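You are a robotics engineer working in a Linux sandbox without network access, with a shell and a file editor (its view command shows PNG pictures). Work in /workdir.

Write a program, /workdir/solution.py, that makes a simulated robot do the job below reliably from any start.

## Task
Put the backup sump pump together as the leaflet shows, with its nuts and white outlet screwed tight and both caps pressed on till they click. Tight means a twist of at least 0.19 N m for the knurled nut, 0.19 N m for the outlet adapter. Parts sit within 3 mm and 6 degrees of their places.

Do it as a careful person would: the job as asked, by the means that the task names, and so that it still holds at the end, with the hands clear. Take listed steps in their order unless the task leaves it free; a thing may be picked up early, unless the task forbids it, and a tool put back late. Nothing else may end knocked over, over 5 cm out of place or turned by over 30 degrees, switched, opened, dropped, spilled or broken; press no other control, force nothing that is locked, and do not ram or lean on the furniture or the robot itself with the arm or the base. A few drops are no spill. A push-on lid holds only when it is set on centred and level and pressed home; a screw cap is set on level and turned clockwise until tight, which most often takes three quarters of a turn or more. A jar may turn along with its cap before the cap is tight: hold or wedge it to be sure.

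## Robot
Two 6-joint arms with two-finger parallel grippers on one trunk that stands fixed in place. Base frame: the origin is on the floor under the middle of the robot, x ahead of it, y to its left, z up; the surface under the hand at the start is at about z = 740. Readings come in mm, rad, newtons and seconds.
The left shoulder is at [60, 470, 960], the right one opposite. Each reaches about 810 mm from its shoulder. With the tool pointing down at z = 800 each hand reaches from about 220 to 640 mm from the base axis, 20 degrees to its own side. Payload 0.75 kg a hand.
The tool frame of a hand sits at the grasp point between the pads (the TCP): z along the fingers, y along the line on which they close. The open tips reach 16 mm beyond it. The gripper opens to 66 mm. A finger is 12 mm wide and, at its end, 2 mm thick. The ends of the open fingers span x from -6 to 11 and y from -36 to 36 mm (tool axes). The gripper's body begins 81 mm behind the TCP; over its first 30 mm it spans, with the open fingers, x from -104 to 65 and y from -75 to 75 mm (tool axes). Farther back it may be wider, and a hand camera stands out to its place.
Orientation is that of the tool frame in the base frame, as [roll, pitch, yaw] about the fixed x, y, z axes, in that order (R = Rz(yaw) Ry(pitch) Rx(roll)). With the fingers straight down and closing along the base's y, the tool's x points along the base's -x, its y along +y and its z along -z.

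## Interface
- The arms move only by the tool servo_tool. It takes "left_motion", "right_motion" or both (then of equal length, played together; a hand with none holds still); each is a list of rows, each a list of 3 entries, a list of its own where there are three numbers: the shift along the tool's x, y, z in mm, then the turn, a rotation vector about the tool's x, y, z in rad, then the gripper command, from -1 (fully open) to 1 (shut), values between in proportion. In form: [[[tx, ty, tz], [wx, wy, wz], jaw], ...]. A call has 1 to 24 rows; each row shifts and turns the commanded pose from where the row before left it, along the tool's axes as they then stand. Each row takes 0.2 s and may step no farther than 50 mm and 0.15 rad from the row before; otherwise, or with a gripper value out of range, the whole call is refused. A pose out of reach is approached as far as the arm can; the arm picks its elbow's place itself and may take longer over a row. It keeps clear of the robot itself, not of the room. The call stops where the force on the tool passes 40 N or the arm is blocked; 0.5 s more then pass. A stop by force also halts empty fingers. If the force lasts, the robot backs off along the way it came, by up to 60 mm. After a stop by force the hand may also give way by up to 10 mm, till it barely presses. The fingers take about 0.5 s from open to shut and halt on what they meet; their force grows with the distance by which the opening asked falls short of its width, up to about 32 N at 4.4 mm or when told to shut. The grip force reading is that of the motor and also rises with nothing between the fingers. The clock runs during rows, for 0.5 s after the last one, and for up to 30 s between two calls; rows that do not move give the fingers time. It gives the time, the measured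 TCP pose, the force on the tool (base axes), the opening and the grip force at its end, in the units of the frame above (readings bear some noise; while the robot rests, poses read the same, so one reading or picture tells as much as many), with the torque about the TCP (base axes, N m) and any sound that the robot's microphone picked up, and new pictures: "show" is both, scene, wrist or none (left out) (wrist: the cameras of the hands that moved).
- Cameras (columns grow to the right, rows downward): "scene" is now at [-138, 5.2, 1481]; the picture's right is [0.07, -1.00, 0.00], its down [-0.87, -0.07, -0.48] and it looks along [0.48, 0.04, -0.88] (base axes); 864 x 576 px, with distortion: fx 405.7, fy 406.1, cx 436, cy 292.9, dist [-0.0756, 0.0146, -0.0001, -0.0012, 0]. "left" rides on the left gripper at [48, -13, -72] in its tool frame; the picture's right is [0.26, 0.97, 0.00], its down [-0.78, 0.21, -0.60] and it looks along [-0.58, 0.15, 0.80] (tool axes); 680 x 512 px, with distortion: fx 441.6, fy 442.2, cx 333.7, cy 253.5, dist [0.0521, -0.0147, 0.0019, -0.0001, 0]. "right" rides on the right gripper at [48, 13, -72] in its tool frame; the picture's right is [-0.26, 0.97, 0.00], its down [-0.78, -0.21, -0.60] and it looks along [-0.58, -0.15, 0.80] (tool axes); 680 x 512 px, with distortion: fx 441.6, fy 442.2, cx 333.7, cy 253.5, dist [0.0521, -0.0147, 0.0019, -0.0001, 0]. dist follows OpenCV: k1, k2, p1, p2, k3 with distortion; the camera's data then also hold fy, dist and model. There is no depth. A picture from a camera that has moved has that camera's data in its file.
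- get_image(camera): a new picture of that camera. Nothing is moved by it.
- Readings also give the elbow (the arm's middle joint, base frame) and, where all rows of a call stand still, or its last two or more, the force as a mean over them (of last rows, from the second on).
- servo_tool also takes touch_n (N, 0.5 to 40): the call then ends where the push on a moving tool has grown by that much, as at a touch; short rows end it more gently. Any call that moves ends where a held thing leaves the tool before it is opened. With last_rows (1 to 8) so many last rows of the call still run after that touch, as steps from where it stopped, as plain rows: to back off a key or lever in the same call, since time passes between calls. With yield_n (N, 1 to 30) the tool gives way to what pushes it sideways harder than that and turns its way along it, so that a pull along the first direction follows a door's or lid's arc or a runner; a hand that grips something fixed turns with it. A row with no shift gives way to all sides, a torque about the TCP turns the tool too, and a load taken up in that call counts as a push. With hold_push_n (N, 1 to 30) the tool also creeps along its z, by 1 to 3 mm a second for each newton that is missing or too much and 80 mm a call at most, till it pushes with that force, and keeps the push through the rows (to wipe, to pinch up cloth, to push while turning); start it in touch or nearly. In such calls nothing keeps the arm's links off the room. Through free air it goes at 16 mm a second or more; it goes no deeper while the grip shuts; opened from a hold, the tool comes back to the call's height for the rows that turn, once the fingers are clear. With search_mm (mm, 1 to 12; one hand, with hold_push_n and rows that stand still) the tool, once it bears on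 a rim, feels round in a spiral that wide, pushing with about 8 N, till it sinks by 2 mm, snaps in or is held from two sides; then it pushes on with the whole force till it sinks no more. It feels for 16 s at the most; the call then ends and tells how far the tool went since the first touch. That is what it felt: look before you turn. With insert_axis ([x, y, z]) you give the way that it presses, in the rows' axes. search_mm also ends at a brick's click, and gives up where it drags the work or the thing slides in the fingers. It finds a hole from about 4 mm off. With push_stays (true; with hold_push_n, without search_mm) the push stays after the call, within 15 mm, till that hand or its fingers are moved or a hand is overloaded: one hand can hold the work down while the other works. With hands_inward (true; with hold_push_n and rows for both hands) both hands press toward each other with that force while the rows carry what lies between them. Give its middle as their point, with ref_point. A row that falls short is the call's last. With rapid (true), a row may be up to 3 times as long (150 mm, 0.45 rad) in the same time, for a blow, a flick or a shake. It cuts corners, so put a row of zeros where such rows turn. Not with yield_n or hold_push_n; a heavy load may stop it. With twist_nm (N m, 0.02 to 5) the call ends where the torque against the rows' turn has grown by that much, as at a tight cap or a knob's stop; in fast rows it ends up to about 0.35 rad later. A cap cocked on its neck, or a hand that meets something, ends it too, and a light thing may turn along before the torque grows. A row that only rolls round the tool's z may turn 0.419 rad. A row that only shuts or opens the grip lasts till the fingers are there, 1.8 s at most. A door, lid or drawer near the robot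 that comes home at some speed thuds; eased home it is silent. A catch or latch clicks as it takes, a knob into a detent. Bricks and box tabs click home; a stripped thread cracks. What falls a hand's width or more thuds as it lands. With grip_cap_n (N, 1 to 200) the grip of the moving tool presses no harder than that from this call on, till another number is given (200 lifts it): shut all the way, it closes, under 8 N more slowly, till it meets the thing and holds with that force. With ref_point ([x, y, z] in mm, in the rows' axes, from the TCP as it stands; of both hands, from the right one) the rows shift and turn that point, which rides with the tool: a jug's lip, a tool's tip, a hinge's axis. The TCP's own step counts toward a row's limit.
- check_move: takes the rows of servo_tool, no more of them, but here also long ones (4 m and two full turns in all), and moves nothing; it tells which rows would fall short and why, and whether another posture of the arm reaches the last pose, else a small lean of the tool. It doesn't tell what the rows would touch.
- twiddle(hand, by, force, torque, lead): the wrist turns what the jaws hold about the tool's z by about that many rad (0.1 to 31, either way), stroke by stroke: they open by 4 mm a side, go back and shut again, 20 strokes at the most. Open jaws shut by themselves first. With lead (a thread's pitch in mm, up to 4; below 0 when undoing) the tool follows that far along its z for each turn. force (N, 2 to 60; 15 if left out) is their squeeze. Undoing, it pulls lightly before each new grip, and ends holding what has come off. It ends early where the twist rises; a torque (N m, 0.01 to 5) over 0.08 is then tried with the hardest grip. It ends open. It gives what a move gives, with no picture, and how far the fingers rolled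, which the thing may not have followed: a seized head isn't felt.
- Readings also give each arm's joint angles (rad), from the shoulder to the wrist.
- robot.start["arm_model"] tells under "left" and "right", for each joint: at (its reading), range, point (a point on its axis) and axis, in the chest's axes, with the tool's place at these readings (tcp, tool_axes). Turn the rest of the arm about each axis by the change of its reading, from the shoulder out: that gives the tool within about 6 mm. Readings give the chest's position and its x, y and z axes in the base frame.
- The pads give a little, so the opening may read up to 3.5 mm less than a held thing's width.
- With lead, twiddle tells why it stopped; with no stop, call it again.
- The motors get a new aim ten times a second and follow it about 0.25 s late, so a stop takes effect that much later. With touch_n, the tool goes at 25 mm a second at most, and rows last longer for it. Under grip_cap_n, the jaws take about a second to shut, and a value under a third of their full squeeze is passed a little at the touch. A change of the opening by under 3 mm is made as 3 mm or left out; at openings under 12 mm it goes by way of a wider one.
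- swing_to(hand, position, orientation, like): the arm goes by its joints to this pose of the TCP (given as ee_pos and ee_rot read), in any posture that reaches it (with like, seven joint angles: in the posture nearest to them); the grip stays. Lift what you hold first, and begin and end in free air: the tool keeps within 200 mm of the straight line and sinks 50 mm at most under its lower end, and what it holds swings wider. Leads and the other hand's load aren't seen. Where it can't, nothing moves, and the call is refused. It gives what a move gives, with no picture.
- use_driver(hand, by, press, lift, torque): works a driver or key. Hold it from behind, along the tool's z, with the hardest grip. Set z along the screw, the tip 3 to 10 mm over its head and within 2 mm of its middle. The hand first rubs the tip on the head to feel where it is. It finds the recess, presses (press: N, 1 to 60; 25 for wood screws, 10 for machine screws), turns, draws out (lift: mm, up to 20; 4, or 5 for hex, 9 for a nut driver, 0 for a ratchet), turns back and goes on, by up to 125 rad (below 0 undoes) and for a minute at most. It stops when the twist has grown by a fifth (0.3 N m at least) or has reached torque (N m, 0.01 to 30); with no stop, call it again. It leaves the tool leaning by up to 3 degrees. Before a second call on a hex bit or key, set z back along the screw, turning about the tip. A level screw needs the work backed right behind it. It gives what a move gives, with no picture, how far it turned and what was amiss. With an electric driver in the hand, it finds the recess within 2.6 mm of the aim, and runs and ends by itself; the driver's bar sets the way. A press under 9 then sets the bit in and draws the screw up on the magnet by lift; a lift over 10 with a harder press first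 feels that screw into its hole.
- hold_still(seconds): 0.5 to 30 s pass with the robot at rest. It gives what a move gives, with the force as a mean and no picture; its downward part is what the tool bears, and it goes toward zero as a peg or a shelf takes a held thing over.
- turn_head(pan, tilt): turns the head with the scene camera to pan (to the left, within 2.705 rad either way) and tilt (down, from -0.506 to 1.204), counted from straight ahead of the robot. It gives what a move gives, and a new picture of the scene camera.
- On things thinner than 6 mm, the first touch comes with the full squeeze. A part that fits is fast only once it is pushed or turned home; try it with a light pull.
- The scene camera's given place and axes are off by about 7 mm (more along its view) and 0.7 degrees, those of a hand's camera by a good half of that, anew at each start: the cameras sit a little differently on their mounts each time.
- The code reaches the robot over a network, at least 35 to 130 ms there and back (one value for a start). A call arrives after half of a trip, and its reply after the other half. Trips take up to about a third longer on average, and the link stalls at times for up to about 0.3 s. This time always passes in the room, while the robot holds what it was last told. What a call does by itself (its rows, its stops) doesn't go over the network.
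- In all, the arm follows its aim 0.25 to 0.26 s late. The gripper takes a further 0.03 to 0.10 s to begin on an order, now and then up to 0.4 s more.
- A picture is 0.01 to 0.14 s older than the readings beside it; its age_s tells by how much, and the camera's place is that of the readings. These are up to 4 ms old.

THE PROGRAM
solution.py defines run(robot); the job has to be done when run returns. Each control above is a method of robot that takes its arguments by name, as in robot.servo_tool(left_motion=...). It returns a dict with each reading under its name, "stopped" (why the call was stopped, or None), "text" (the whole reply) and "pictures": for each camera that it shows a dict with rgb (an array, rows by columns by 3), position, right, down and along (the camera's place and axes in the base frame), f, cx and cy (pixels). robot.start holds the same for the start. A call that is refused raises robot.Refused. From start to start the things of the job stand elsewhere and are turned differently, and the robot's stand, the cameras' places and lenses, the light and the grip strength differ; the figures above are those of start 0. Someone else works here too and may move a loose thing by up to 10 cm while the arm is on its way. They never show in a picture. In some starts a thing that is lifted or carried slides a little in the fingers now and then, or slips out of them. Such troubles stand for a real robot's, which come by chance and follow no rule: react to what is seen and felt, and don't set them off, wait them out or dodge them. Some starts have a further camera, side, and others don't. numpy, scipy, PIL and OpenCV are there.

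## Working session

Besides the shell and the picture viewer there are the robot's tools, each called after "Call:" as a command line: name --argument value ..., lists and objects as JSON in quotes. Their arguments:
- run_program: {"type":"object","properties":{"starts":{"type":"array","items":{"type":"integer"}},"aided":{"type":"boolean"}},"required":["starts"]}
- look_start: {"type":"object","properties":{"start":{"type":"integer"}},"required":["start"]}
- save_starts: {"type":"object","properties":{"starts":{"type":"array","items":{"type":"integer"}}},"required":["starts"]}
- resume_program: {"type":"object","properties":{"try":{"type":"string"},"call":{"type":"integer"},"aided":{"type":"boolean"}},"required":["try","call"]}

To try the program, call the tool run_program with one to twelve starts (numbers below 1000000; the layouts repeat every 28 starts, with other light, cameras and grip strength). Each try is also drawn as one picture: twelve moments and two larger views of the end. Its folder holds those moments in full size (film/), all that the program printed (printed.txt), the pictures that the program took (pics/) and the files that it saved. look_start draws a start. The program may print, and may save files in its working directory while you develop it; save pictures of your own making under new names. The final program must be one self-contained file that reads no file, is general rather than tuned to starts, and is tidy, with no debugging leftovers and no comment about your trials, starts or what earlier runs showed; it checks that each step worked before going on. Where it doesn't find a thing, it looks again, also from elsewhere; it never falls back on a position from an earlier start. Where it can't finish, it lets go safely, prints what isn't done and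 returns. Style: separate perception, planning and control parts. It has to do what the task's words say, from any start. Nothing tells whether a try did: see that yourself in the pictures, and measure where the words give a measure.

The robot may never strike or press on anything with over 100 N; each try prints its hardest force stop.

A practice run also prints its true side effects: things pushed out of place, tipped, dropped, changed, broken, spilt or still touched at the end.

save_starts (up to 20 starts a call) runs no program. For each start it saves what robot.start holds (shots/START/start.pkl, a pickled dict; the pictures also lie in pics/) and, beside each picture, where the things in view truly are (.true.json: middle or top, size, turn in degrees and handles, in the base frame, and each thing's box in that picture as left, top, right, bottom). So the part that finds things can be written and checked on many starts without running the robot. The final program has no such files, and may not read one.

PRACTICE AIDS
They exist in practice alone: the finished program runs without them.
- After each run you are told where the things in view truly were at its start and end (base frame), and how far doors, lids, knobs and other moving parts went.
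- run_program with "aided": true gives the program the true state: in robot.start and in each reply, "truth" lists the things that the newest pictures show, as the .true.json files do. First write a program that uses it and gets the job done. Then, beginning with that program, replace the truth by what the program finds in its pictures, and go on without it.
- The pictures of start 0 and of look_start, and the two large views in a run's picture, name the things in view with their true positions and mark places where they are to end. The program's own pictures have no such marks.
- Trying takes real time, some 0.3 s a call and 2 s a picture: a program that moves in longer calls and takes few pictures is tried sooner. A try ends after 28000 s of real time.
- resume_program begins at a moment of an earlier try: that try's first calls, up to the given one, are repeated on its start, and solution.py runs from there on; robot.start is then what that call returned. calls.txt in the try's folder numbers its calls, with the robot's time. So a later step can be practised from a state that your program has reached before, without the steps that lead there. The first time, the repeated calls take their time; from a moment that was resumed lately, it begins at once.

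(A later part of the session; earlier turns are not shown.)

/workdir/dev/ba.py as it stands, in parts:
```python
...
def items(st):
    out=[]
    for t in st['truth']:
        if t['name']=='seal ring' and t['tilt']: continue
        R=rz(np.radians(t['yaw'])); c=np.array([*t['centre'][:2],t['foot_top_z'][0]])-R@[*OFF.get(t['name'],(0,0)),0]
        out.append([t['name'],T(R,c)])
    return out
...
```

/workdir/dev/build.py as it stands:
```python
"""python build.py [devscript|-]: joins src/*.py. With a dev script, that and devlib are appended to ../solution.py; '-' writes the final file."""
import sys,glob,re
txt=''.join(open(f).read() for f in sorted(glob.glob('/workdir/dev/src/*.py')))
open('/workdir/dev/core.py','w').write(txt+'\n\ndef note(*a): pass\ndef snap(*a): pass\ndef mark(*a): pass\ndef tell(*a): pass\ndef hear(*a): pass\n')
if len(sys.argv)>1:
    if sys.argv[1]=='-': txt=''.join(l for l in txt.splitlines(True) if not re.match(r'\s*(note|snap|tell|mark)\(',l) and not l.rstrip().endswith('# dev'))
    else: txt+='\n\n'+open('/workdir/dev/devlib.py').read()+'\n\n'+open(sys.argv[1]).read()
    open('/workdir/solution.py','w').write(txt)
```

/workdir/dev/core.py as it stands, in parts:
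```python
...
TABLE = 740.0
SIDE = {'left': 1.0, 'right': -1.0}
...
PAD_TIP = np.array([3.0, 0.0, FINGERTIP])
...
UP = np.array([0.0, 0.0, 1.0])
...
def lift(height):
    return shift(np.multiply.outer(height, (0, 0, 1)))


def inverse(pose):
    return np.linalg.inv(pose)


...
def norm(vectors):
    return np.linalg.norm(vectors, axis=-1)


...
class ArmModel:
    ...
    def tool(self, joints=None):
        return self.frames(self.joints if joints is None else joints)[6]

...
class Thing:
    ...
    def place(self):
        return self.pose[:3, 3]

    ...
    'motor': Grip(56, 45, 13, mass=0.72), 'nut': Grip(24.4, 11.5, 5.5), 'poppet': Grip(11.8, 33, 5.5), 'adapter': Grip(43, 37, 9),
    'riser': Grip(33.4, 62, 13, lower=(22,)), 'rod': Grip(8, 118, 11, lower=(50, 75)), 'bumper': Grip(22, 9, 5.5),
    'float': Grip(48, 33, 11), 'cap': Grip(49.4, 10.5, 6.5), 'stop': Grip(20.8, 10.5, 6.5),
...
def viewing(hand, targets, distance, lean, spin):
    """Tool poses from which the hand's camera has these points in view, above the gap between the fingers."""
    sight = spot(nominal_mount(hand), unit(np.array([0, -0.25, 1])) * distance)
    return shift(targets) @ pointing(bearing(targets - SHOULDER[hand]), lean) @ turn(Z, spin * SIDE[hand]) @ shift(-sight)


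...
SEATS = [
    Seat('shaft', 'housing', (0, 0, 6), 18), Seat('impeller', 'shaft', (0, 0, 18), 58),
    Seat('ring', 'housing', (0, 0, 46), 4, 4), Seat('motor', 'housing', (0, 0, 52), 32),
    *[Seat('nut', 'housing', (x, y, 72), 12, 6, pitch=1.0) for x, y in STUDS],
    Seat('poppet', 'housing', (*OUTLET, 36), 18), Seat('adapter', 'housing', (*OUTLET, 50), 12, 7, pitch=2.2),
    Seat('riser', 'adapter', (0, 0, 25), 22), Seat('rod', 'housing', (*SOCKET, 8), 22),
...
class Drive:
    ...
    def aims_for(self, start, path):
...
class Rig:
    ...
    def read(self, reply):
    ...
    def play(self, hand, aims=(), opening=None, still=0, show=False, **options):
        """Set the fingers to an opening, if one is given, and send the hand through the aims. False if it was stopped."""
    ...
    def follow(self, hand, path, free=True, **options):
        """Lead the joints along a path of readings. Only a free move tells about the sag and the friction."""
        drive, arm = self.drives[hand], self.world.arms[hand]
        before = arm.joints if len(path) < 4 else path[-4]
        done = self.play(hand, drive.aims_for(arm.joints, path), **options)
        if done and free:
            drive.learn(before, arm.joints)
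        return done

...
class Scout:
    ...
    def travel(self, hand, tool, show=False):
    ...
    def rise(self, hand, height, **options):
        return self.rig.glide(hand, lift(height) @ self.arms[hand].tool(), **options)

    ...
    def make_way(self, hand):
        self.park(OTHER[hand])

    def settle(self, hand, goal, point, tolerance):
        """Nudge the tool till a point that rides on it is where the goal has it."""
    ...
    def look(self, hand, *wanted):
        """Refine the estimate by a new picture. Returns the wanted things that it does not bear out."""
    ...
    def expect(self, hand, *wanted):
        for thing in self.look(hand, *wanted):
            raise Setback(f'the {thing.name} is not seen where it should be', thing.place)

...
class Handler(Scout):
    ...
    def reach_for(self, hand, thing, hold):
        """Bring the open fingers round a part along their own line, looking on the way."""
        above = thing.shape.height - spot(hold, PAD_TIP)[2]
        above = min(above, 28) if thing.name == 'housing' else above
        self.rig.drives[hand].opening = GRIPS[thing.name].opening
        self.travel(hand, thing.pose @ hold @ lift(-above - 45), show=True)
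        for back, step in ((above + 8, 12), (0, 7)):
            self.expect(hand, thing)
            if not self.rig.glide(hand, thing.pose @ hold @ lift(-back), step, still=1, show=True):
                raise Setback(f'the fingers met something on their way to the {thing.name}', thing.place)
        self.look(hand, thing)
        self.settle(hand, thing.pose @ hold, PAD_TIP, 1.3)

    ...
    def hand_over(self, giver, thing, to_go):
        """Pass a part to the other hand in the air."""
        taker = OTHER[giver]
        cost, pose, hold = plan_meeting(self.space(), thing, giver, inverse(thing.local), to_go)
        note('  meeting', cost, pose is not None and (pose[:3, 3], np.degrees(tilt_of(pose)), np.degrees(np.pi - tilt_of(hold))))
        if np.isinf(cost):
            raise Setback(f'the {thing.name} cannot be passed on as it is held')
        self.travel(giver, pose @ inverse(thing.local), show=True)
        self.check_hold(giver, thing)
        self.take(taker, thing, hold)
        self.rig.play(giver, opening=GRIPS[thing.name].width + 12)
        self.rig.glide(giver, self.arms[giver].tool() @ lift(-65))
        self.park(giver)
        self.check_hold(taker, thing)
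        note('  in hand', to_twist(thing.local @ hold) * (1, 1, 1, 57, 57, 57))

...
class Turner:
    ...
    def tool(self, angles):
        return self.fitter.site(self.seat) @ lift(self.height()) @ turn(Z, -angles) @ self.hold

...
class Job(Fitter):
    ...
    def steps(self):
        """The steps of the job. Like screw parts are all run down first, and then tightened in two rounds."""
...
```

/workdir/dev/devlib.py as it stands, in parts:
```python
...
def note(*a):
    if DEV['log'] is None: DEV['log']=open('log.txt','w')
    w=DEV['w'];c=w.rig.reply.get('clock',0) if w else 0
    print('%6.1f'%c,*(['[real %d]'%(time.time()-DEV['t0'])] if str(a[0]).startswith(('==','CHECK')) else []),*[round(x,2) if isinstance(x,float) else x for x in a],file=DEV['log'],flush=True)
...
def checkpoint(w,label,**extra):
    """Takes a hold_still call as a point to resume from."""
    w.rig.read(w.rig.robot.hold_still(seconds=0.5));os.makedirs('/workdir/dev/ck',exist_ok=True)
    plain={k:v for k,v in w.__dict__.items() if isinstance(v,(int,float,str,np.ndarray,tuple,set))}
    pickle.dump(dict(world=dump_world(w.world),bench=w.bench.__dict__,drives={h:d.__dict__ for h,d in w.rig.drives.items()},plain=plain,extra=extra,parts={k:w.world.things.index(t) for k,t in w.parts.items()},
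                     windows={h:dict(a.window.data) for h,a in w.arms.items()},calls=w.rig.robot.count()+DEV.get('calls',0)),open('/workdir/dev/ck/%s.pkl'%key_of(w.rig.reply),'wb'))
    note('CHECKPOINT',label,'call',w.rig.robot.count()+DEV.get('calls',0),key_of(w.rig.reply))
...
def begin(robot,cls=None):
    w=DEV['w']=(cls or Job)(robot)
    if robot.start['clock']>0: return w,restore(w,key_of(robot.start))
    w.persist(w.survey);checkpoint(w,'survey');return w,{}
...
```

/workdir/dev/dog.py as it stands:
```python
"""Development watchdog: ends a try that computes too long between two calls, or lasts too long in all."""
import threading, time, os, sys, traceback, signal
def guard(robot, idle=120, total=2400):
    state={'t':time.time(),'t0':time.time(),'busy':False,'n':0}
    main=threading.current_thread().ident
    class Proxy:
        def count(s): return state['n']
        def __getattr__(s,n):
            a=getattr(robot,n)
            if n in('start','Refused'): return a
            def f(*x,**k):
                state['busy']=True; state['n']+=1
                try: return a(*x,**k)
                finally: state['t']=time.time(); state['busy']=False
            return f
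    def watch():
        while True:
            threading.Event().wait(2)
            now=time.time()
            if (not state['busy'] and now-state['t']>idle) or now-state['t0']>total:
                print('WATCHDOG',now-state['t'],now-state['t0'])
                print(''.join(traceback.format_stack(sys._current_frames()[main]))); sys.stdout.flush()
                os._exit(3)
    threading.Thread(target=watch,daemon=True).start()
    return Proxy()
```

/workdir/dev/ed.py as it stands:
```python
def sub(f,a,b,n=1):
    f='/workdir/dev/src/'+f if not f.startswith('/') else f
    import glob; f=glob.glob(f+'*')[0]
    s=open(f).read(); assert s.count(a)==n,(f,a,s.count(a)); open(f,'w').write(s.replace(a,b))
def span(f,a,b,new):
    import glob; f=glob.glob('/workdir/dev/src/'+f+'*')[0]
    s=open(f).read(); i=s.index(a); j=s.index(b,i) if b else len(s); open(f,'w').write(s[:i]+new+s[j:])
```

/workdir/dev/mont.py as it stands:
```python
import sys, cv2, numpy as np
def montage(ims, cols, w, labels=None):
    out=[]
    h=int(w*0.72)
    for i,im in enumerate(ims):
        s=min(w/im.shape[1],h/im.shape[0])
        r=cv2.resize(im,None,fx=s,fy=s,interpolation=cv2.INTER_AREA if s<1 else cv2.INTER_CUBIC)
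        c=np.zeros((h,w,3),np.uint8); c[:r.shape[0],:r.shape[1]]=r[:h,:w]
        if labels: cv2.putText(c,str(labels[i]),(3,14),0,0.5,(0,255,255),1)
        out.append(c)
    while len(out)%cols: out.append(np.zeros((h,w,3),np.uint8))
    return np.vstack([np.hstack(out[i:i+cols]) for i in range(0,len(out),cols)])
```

View /workdir/view/a.png

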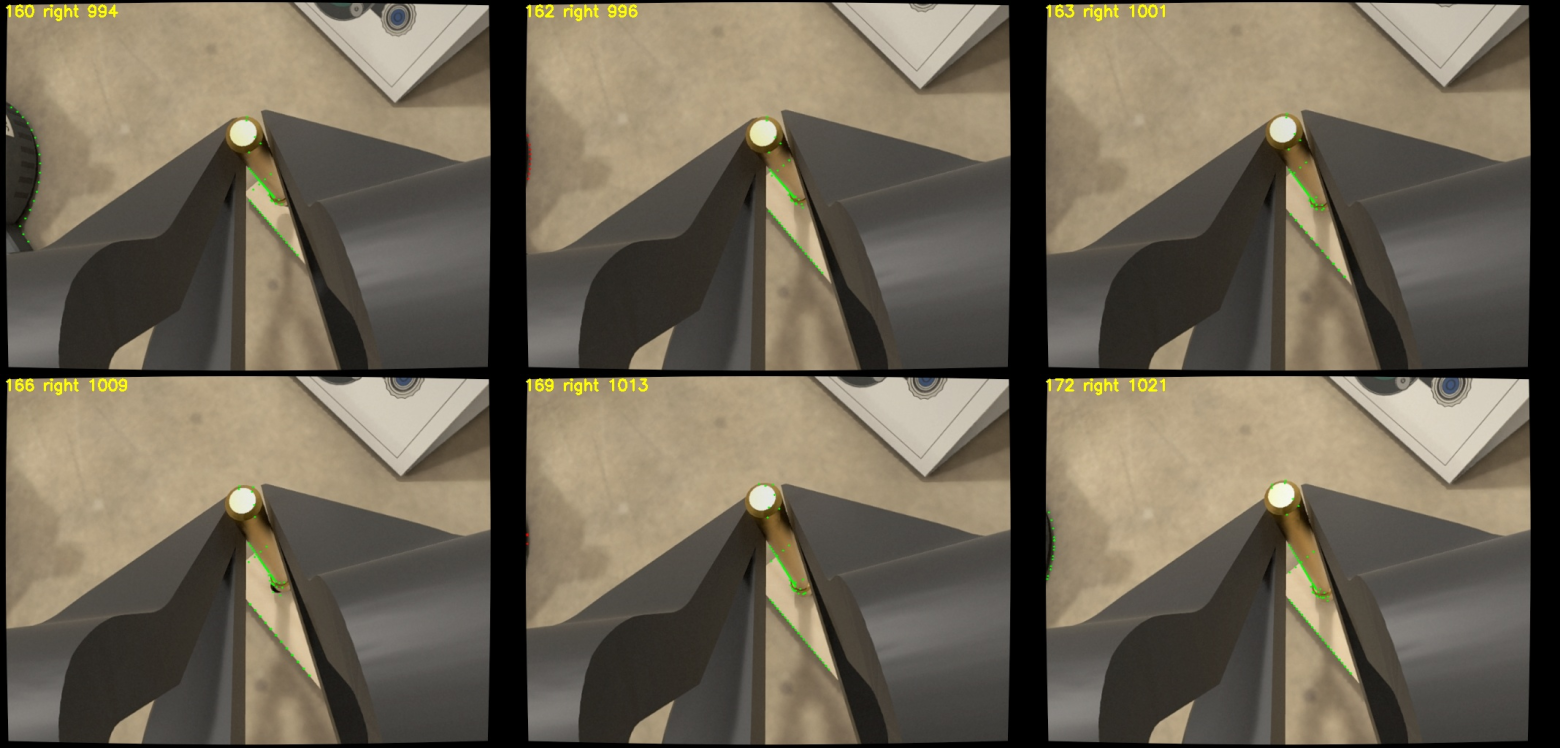

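```bash
cd /workdir/dev; head -c 600 ../runs/040_start6/calls.txt; ls ../runs/040_start6; W=150 ./lg 040_start10 | sed -n '/CHECKPOINT survey/,/===== shaft/p' | grep -E "drag plan|tug|riser|shut" | cut -c1-150 | grep -v "pic" | head -40;  W=150 ./lg 040_start10 | sed -n '/===== nut/,/lost/p'
```

```text
1 0.8 s swing_to
2 6.2 s servo_tool
3 7.0 s servo_tool
4 7.8 s swing_to
5 13.2 s servo_tool
6 14.9 s servo_tool
7 20.3 s servo_tool
8 22.1 s servo_tool
9 26.5 s servo_tool
10 31.5 s servo_tool
11 36.6 s servo_tool
12 42.0 s servo_tool
13 43.8 s servo_tool
14 49.3 s servo_tool
15 51.5 s servo_tool
16 56.8 s servo_tool
17 58.6 s servo_tool
18 63.0 s servo_tool
19 68.1 s servo_tool
20 73.1 s servo_tool
21 78.5 s servo_tool
22 80.3 s servo_tool
23 85.8 s servo_tool
24 88.0 s servo_tool
25 102.4 s servo_tool
26 105.0 s servo_tool
27 109.7 s servo_tool
28 115.7 s servo_tool
29 120.1 s servo_tool
30 calls.txt
film
film.png
log.txt
ov
pics
printed.txt
solution.py
 126.0 drag plan [('l', 166), ('l', 165), ('l', 164), ('l', 163), ('l', 162), ('l', 161)] ['riser', 'bumper', 'nut', 'nut']
 139.5   shut riser 32.2 32.8
 149.6 drag plan [('l', 166), ('l', 165), ('l', 164), ('l', 163), ('l', 162), ('l', 161)] ['bumper', 'nut', 'nut']
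 173.1   shut bumper 20.4 33.5
 182.2 drag plan [('l', 166), ('l', 165), ('l', 164), ('l', 163), ('l', 162), ('l', 161)] ['nut', 'nut']
 191.3   shut nut 23.7 33.5
 200.7 drag plan [('l', 166), ('l', 165), ('l', 164), ('l', 163), ('l', 162), ('l', 161)] ['nut']
 215.5   shut nut 23.7 33.2
 224.7 drag plan [('l', 166), ('l', 165), ('l', 164), ('l', 163), ('l', 162), ('l', 161)] []
 237.2   shut housing 36.3 33.1
 241.5   tug left 166.88 gone [-25.5   6.5   0. ] now [559.9  51.4 740.1] -86.22
 241.5 drag plan [('l', 166), ('l', 164), ('l', 163), ('r', -153), ('l', 133)] []
 244.8   shut housing 35.5 33.0
 249.4   tug left 166.06 gone [-24.5   8.2   0. ] now [536.3  60.7 740.1] -85.93
 249.4 drag plan [('l', 165), ('l', 164), ('r', -153), ('l', 134)] []
 252.0   shut housing 36.3 32.6
 256.3   tug left 165.32 gone [-22.2   6.6   0. ] now [515.1  68.4 740.1] -85.68
 256.3 drag plan [('l', 164), ('r', -128), ('l', 134), ('l', 160)] []
 259.4   shut housing 37.0 32.5
 264.2   tug left 164.57 gone [-22.1   6.4   0. ] now [494.3  76.5 740.2] -85.25
 264.2 drag plan [('l', 163), ('l', 162), ('l', 161)] ['nut']
 278.6   shut nut 23.7 32.8
 290.5 drag plan [('l', 163), ('l', 162), ('l', 161)] []
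 302.4   shut housing 35.1 33.2
 306.7   tug left 163.88 gone [-31.    8.9   0. ] now [464.8  87.5 740.3] -82.06
 306.7 drag plan [('r', -151)] []
 334.5   shut housing 36.3 32.9
 338.9   tug right -151.99 gone [-24.5 -14.8   0. ] now [440.   75.8 739.9] -79.2
 338.9 drag plan [('l', 159)] []
 367.2   shut housing 33.7 33.0
 371.5   tug left 159.95 gone [-29.4   8.8   0. ] now [412.   85.2 740.1] -79.73
 371.5 drag plan [] []
 565.4 [real 441] ===== nut
 565.4 leg nut left goal 0.02 goal [ 0.  29.4] lean 0.0
 572.9     pic 115 left seen bumper nut | miss
 574.6     pic 116 left seen bumper nut | miss
 576.3     pic 117 left seen bumper | miss nut1
 576.3   settle [ 1.1  6.9 -1.6]
 577.4   settle [2.6 3.8 0.1]
 578.3   settle [ 2.6 -0.   1. ]
 579.2   settle [ 0.4  0.5 -0.3]
 580.2   shut nut 16.6 32.9
 582.0 SETBACK the fingers did not get the nut
 583.8 search [] left 79.85 [348.2 136.1 947.1]
 588.3 lost nut
 837.5 [real 598] ===== nut
```

```bash
cd /workdir/dev; W=150 ./lg 040_start22 | sed -n '/CHECKPOINT survey/,/===== shaft/p' | grep -v settle | tail -n +18 | cut -c1-150 | head -64;  W=150 ./lg 040_start22 | sed -n '/===== adapter/,/SETBACK/p' | head -12; grep " 1269.0\|^1269.0" ../runs/040_start22/log.txt
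```

```text
 154.1     pic 34 left seen nut | miss
 158.6     pic 35 left seen nut | miss
 158.6 drag plan [('l', 147), ('l', 147), ('l', 147), ('l', 147), ('l', 147), ('l', 173)] ['nut']
 161.9     pic 36 left seen nut | miss housing1
 163.5     pic 37 left seen nut | miss housing1
 165.1     pic 38 left seen housing nut | miss
 169.0   shut nut 23.8 32.8
 170.8     pic 39 left seen nut | miss
 170.8   in hand [-1.1  0.2 -0.3  0.3  1.7 -0.1]
 174.4     pic 40 left seen float nut nut | miss
 178.8     pic 41 left seen nut nut | miss
 178.8 drag plan [('l', 147), ('l', 147), ('l', 147), ('l', 147), ('l', 147), ('l', 173)] []
 186.0     pic 42 left seen housing cap motor | miss
 187.6     pic 43 left seen housing motor | miss
 189.8     pic 44 left seen housing motor | miss
 191.0   shut housing 37.0 32.9
 192.9   stop stopped in row 7 (left hand): the force on the tool passed its limit at 40 N (the readings are from after the  F [0.9, -2.7, 6.1] M [0.2
 193.7   anchor None [-0.  -0.   0.1  0.1  0.  -0.2] F [-2.4, 0.9, -1.5] M [-0.03, -0.18, -0.07]
 195.8     pic 45 left seen housing motor | miss
 195.8   tug left 147.59 gone [-18.2  10.8   0. ] now [617.5 116.8 740.1] -90.8
 195.8 drag plan [('l', 121), ('l', 148), ('l', 148), ('l', 174), ('l', 173), ('l', 172)] []
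 198.8   shut housing 36.9 33.2
 203.5     pic 46 left seen housing cap motor | miss
 203.5   tug left 121.64 gone [-19.9  22.5   0. ] now [597.4 138.1 740. ] -88.06
 203.5 drag plan [('l', 174), ('l', 173), ('l', 171), ('l', 118), ('l', 171)] []
 206.0   anchor None [-0.1 -0.   0.   0.1 -0.1 -0.1] F [1.3, -1.0, -1.7] M [-0.17, -0.13, -0.05]
 216.6     pic 47 left seen float adapter rack housing bumper rod riser | miss
 218.5     pic 48 left seen float adapter rack housing bumper rod riser | miss
 220.9     pic 49 left seen housing float bumper | miss
 224.1   shut housing 34.9 33.1
 229.3     pic 50 left seen float | miss housing1
 229.3 SETBACK the housing is not seen where it should be
 231.6 search [] left 80.75 [437.9 376.5 904.2]
 239.3     pic 51 left seen float shaft nut adapter rack nut housing motor ring rod stop bumper riser | miss
 239.3 search [] left 26.21 [341.1  54.9 947.1]
 250.1     pic 52 left seen nut nut housing motor ring nut | miss
 250.1 drag plan [('l', 147), ('l', 147), ('l', 173), ('l', 171)] []
 255.1   REGAINED housing
 255.1     pic 53 left seen impeller motor nut ring | miss
 257.2     pic 54 left seen housing motor ring | miss
 259.4     pic 55 left seen housing motor ring | miss
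 262.2   shut housing 34.2 33.0
 267.4     pic 56 left seen housing motor ring | miss
 267.4   tug left 147.31 gone [-27.5  15.4   0. ] now [540.9 159.4 740.1] -82.28
 267.4 drag plan [('l', 173), ('l', 171), ('l', 144)] ['nut', 'nut']
 277.3     pic 57 left seen housing motor ring nut | miss
 279.1     pic 58 left seen housing ring nut | miss
 280.7     pic 59 left seen housing nut | miss
 281.9   shut nut 23.3 33.0
 283.6     pic 60 left seen housing ring nut | miss
 283.6   in hand [ 0.5 -0.  -1.  -0.5 -1.   0.1]
 288.5     pic 61 left seen impeller ring nut | miss
 293.9     pic 62 left seen impeller ring nut | miss
 293.9 drag plan [('l', 173), ('l', 171), ('l', 144)] []
 300.8     pic 63 left seen housing float bumper stop | miss
 302.4     pic 64 left seen housing bumper stop | miss
 304.7     pic 65 left seen housing | miss
 308.6   shut housing 33.7 33.3
 313.0     pic 66 left seen housing nut | miss
 313.0   tug left 173.18 gone [-33.2   3.6   0. ] now [509.4 165.6 740.2] -79.31
 313.0 drag plan [('l', 145), ('l', 171)] ['nut']
 320.4     pic 67 left seen housing nut | miss
 322.2     pic 68 left seen housing nut | miss
 323.8     pic 69 left seen housing nut | miss
1248.9 [real 1281] ===== adapter
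1248.9 leg adapter right goal 3.12 goal [0.2 1.2] lean 41.0
1254.3     pic 230 right seen adapter | miss rod14
1255.9     pic 231 right seen adapter | miss rod15
1257.6     pic 232 right seen adapter | miss rod16
1257.6   settle [-0.3  1.6 -0.3]
1258.6   settle [1.6 1.2 0.8]
1259.4   settle [-0.2 -0.9  1.3]
1260.8   shut adapter 41.7 33.1
1262.6     pic 233 right seen adapter | miss rod17
1262.6   in hand [ 1.5  0.2 -0.   0.1  0.3 -0.2]
1269.0     pic 234 right seen housing cap motor nut | miss adapter1 rod18
1269.0         adapter q0.59 c0.36 s0 n391 sh0.85
1269.0         nut q0.94 c0.82 s0 n60 sh1.00
1269.0         motor q0.85 c0.83 s2 n111 sh0.45
1269.0         cap q0.94 c0.83 s0 n47 sh1.00
1269.0         housing q0.91 c0.90 s0 n23 sh0.46
1269.0         rod q0.27 c0.01 s0 n44 sh1.00
1269.0         adapter q0.59 c0.36 s0 n391 sh0.85
1269.0         motor q0.85 c0.84 s2 n111 sh0.42
1269.0         cap q0.94 c0.83 s1 n47 sh1.00
1269.0         housing q0.95 c0.89 s1 n23 sh0.46
1269.0         rod q0.27 c0.01 s0 n44 sh1.00
1269.0         nut q0.90 c0.83 s1 n62 sh1.00
1269.0         adapter q0.59 c0.36 s0 n391 sh0.85
1269.0         cap q0.94 c0.84 s0 n47 sh1.00
1269.0         housing q0.99 c0.91 s2 n22 sh0.45
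1269.0         rod q0.27 c0.01 s0 n44 sh1.00
1269.0         nut q0.91 c0.83 s7 n70 sh1.00
1269.0         motor q0.83 c0.83 s1 n111 sh0.44
1269.0         adapter q0.44 c0.39 s2 n392 sh0.86
1269.0         adapter q0.39 c0.38 s0 n329 sh0.85
1269.0     pic 234 right seen housing cap motor nut | miss adapter1 rod18
1269.0 SETBACK the adapter is not seen where it should be
```

```bash
cd /workdir/dev; python - <<'E'
import cv2,glob
from mont import montage
L=[('040_start10',n) for n in (115,116,117,118)]+[('040_start22',n) for n in (49,50,53,233,234)]
cv2.imwrite('/workdir/view/a.png',montage([cv2.imread(f'/workdir/runs/{r}/ov/{n:03d}.jpg') for r,n in L],3,520))
E
grep -E "^ 57[246]\.. .* nut q" ../runs/040_start10/log.txt; grep -E "^ 229.3" ../runs/040_start22/log.txt
```

```text
 572.9         nut q0.84 c0.79 s1 n75 sh1.00
 574.6         nut q0.83 c0.55 s0 n97 sh1.00
 576.3         nut q0.32 c0.24 s0 n122 sh1.00
 576.3         nut q0.48 c0.45 s10 n88 sh0.75
 576.3         nut q0.49 c0.46 s1 n87 sh0.75
 229.3         housing q0.48 c0.86 s1 n541 sh0.65
 229.3         float q0.82 c0.82 s0 n34 sh0.41
 229.3         housing q0.52 c0.88 s1 n475 sh0.62
 229.3         housing q0.35 c0.82 s2 n575 sh0.66
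 229.3     pic 50 left seen float | miss housing1
 229.3 SETBACK the housing is not seen where it should be
```

View /workdir/view/a.png

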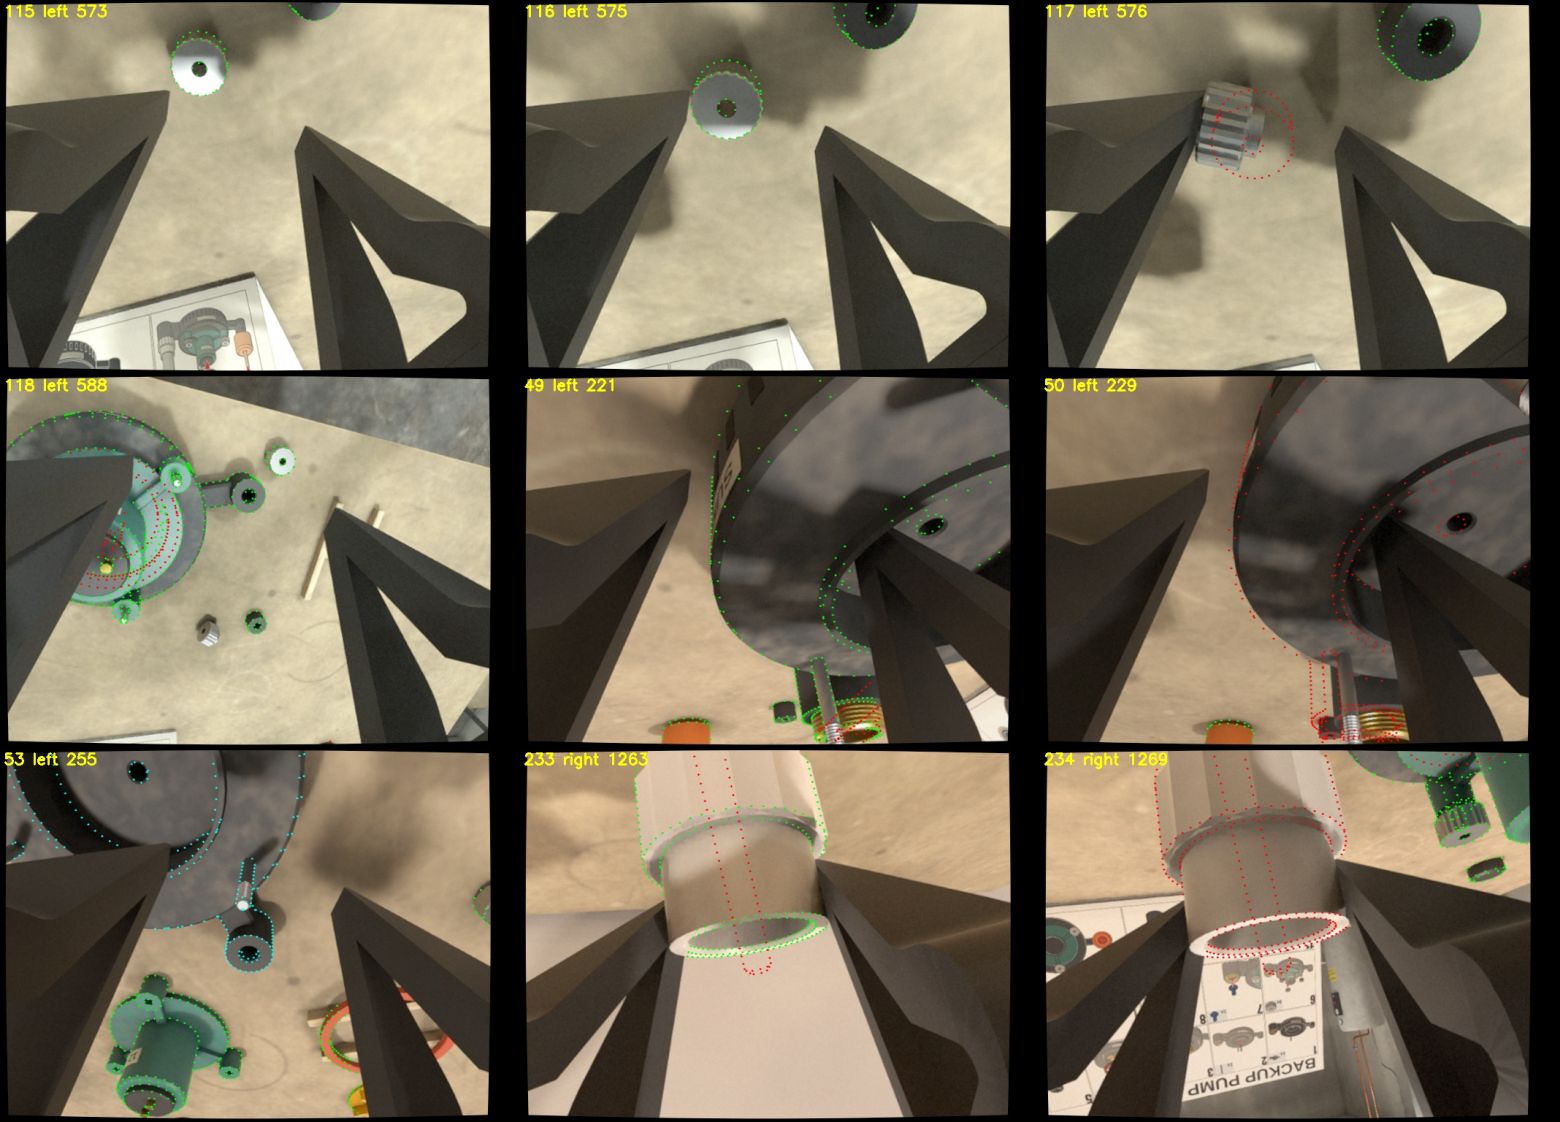

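```bash
cd /workdir/dev; python - <<'E'
from ed import *
sub('50',"lower=(50, 75))","lower=(76,))")
sub('70',"""        self.travel(giver, pose @ inverse(thing.local), show=True)""","""        self.make_way(giver)
        self.travel(giver, pose @ inverse(thing.local), show=True)""")
sub('70',"""        for back, step in ((above + 8, 12), (0, 7)):
            self.expect(hand, thing)
            if not self.rig.glide""","""        for back, step in ((above + 8, 12), (0, 7)):
            self.expect(hand, thing)
            if not back:
                self.settle(hand, thing.pose @ hold @ lift(-above - 8), PAD_TIP, 2.5)
            if not self.rig.glide""")
sub('60',"""        done = self.play(hand, drive.aims_for(arm.joints, path), **options)
""","""        record = dict(hand=hand, start=arm.joints, aim0=drive.aim, way0=drive.way, path=path, learnt=drive.learnt.copy(), load=drive.load, free=free, still=options.get('still', 0), rapid=options.get('rapid'))  # dev
        done = self.play(hand, drive.aims_for(arm.joints, path), **options)
        drive_log(dict(record, done=done, aim=drive.aim, way=drive.way, end=arm.joints, reply={k: v for k, v in self.reply.items() if k.startswith(hand) or k == 'clock'}))  # dev
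""")
E
cat >> devlib.py <<'E'
def drive_log(r):
    with open('drive.pkl','ab') as f: pickle.dump(r,f)
E
sed -i 's/def hear(\*a): pass\\n/def hear(*a): pass\\ndef drive_log(*a): pass\\n/' build.py
cat > y4.py <<'E'
def run(robot):
    robot=guard(robot,idle=400,total=1500)
    w,extra=begin(robot);steps=w.steps()
    try:
        for i in range(4):
            s=steps[i];s[0](*s[1:]);checkpoint(w,s[0].__name__+' '+(SEATS[s[1]].name if s[1:] else ''),i=i+1)
    except Setback as e:
        note('GIVEN UP',e);print('given up',e)
        if e.place is not None:
            hand=min(SIDE,key=lambda h:norm(w.arms[h].tool()[:3,3]-e.place));w.rise(hand,80);w.rig.read(robot.hold_still(seconds=2))
            w.travel(hand,viewing(hand,np.r_[e.place[:2],TABLE],300,0.2,0.3),show=True);w.look(hand)
    note('== end', os.popen('free -m; uptime').read())
E
python build.py y4.py
```

```text
(no output)
```

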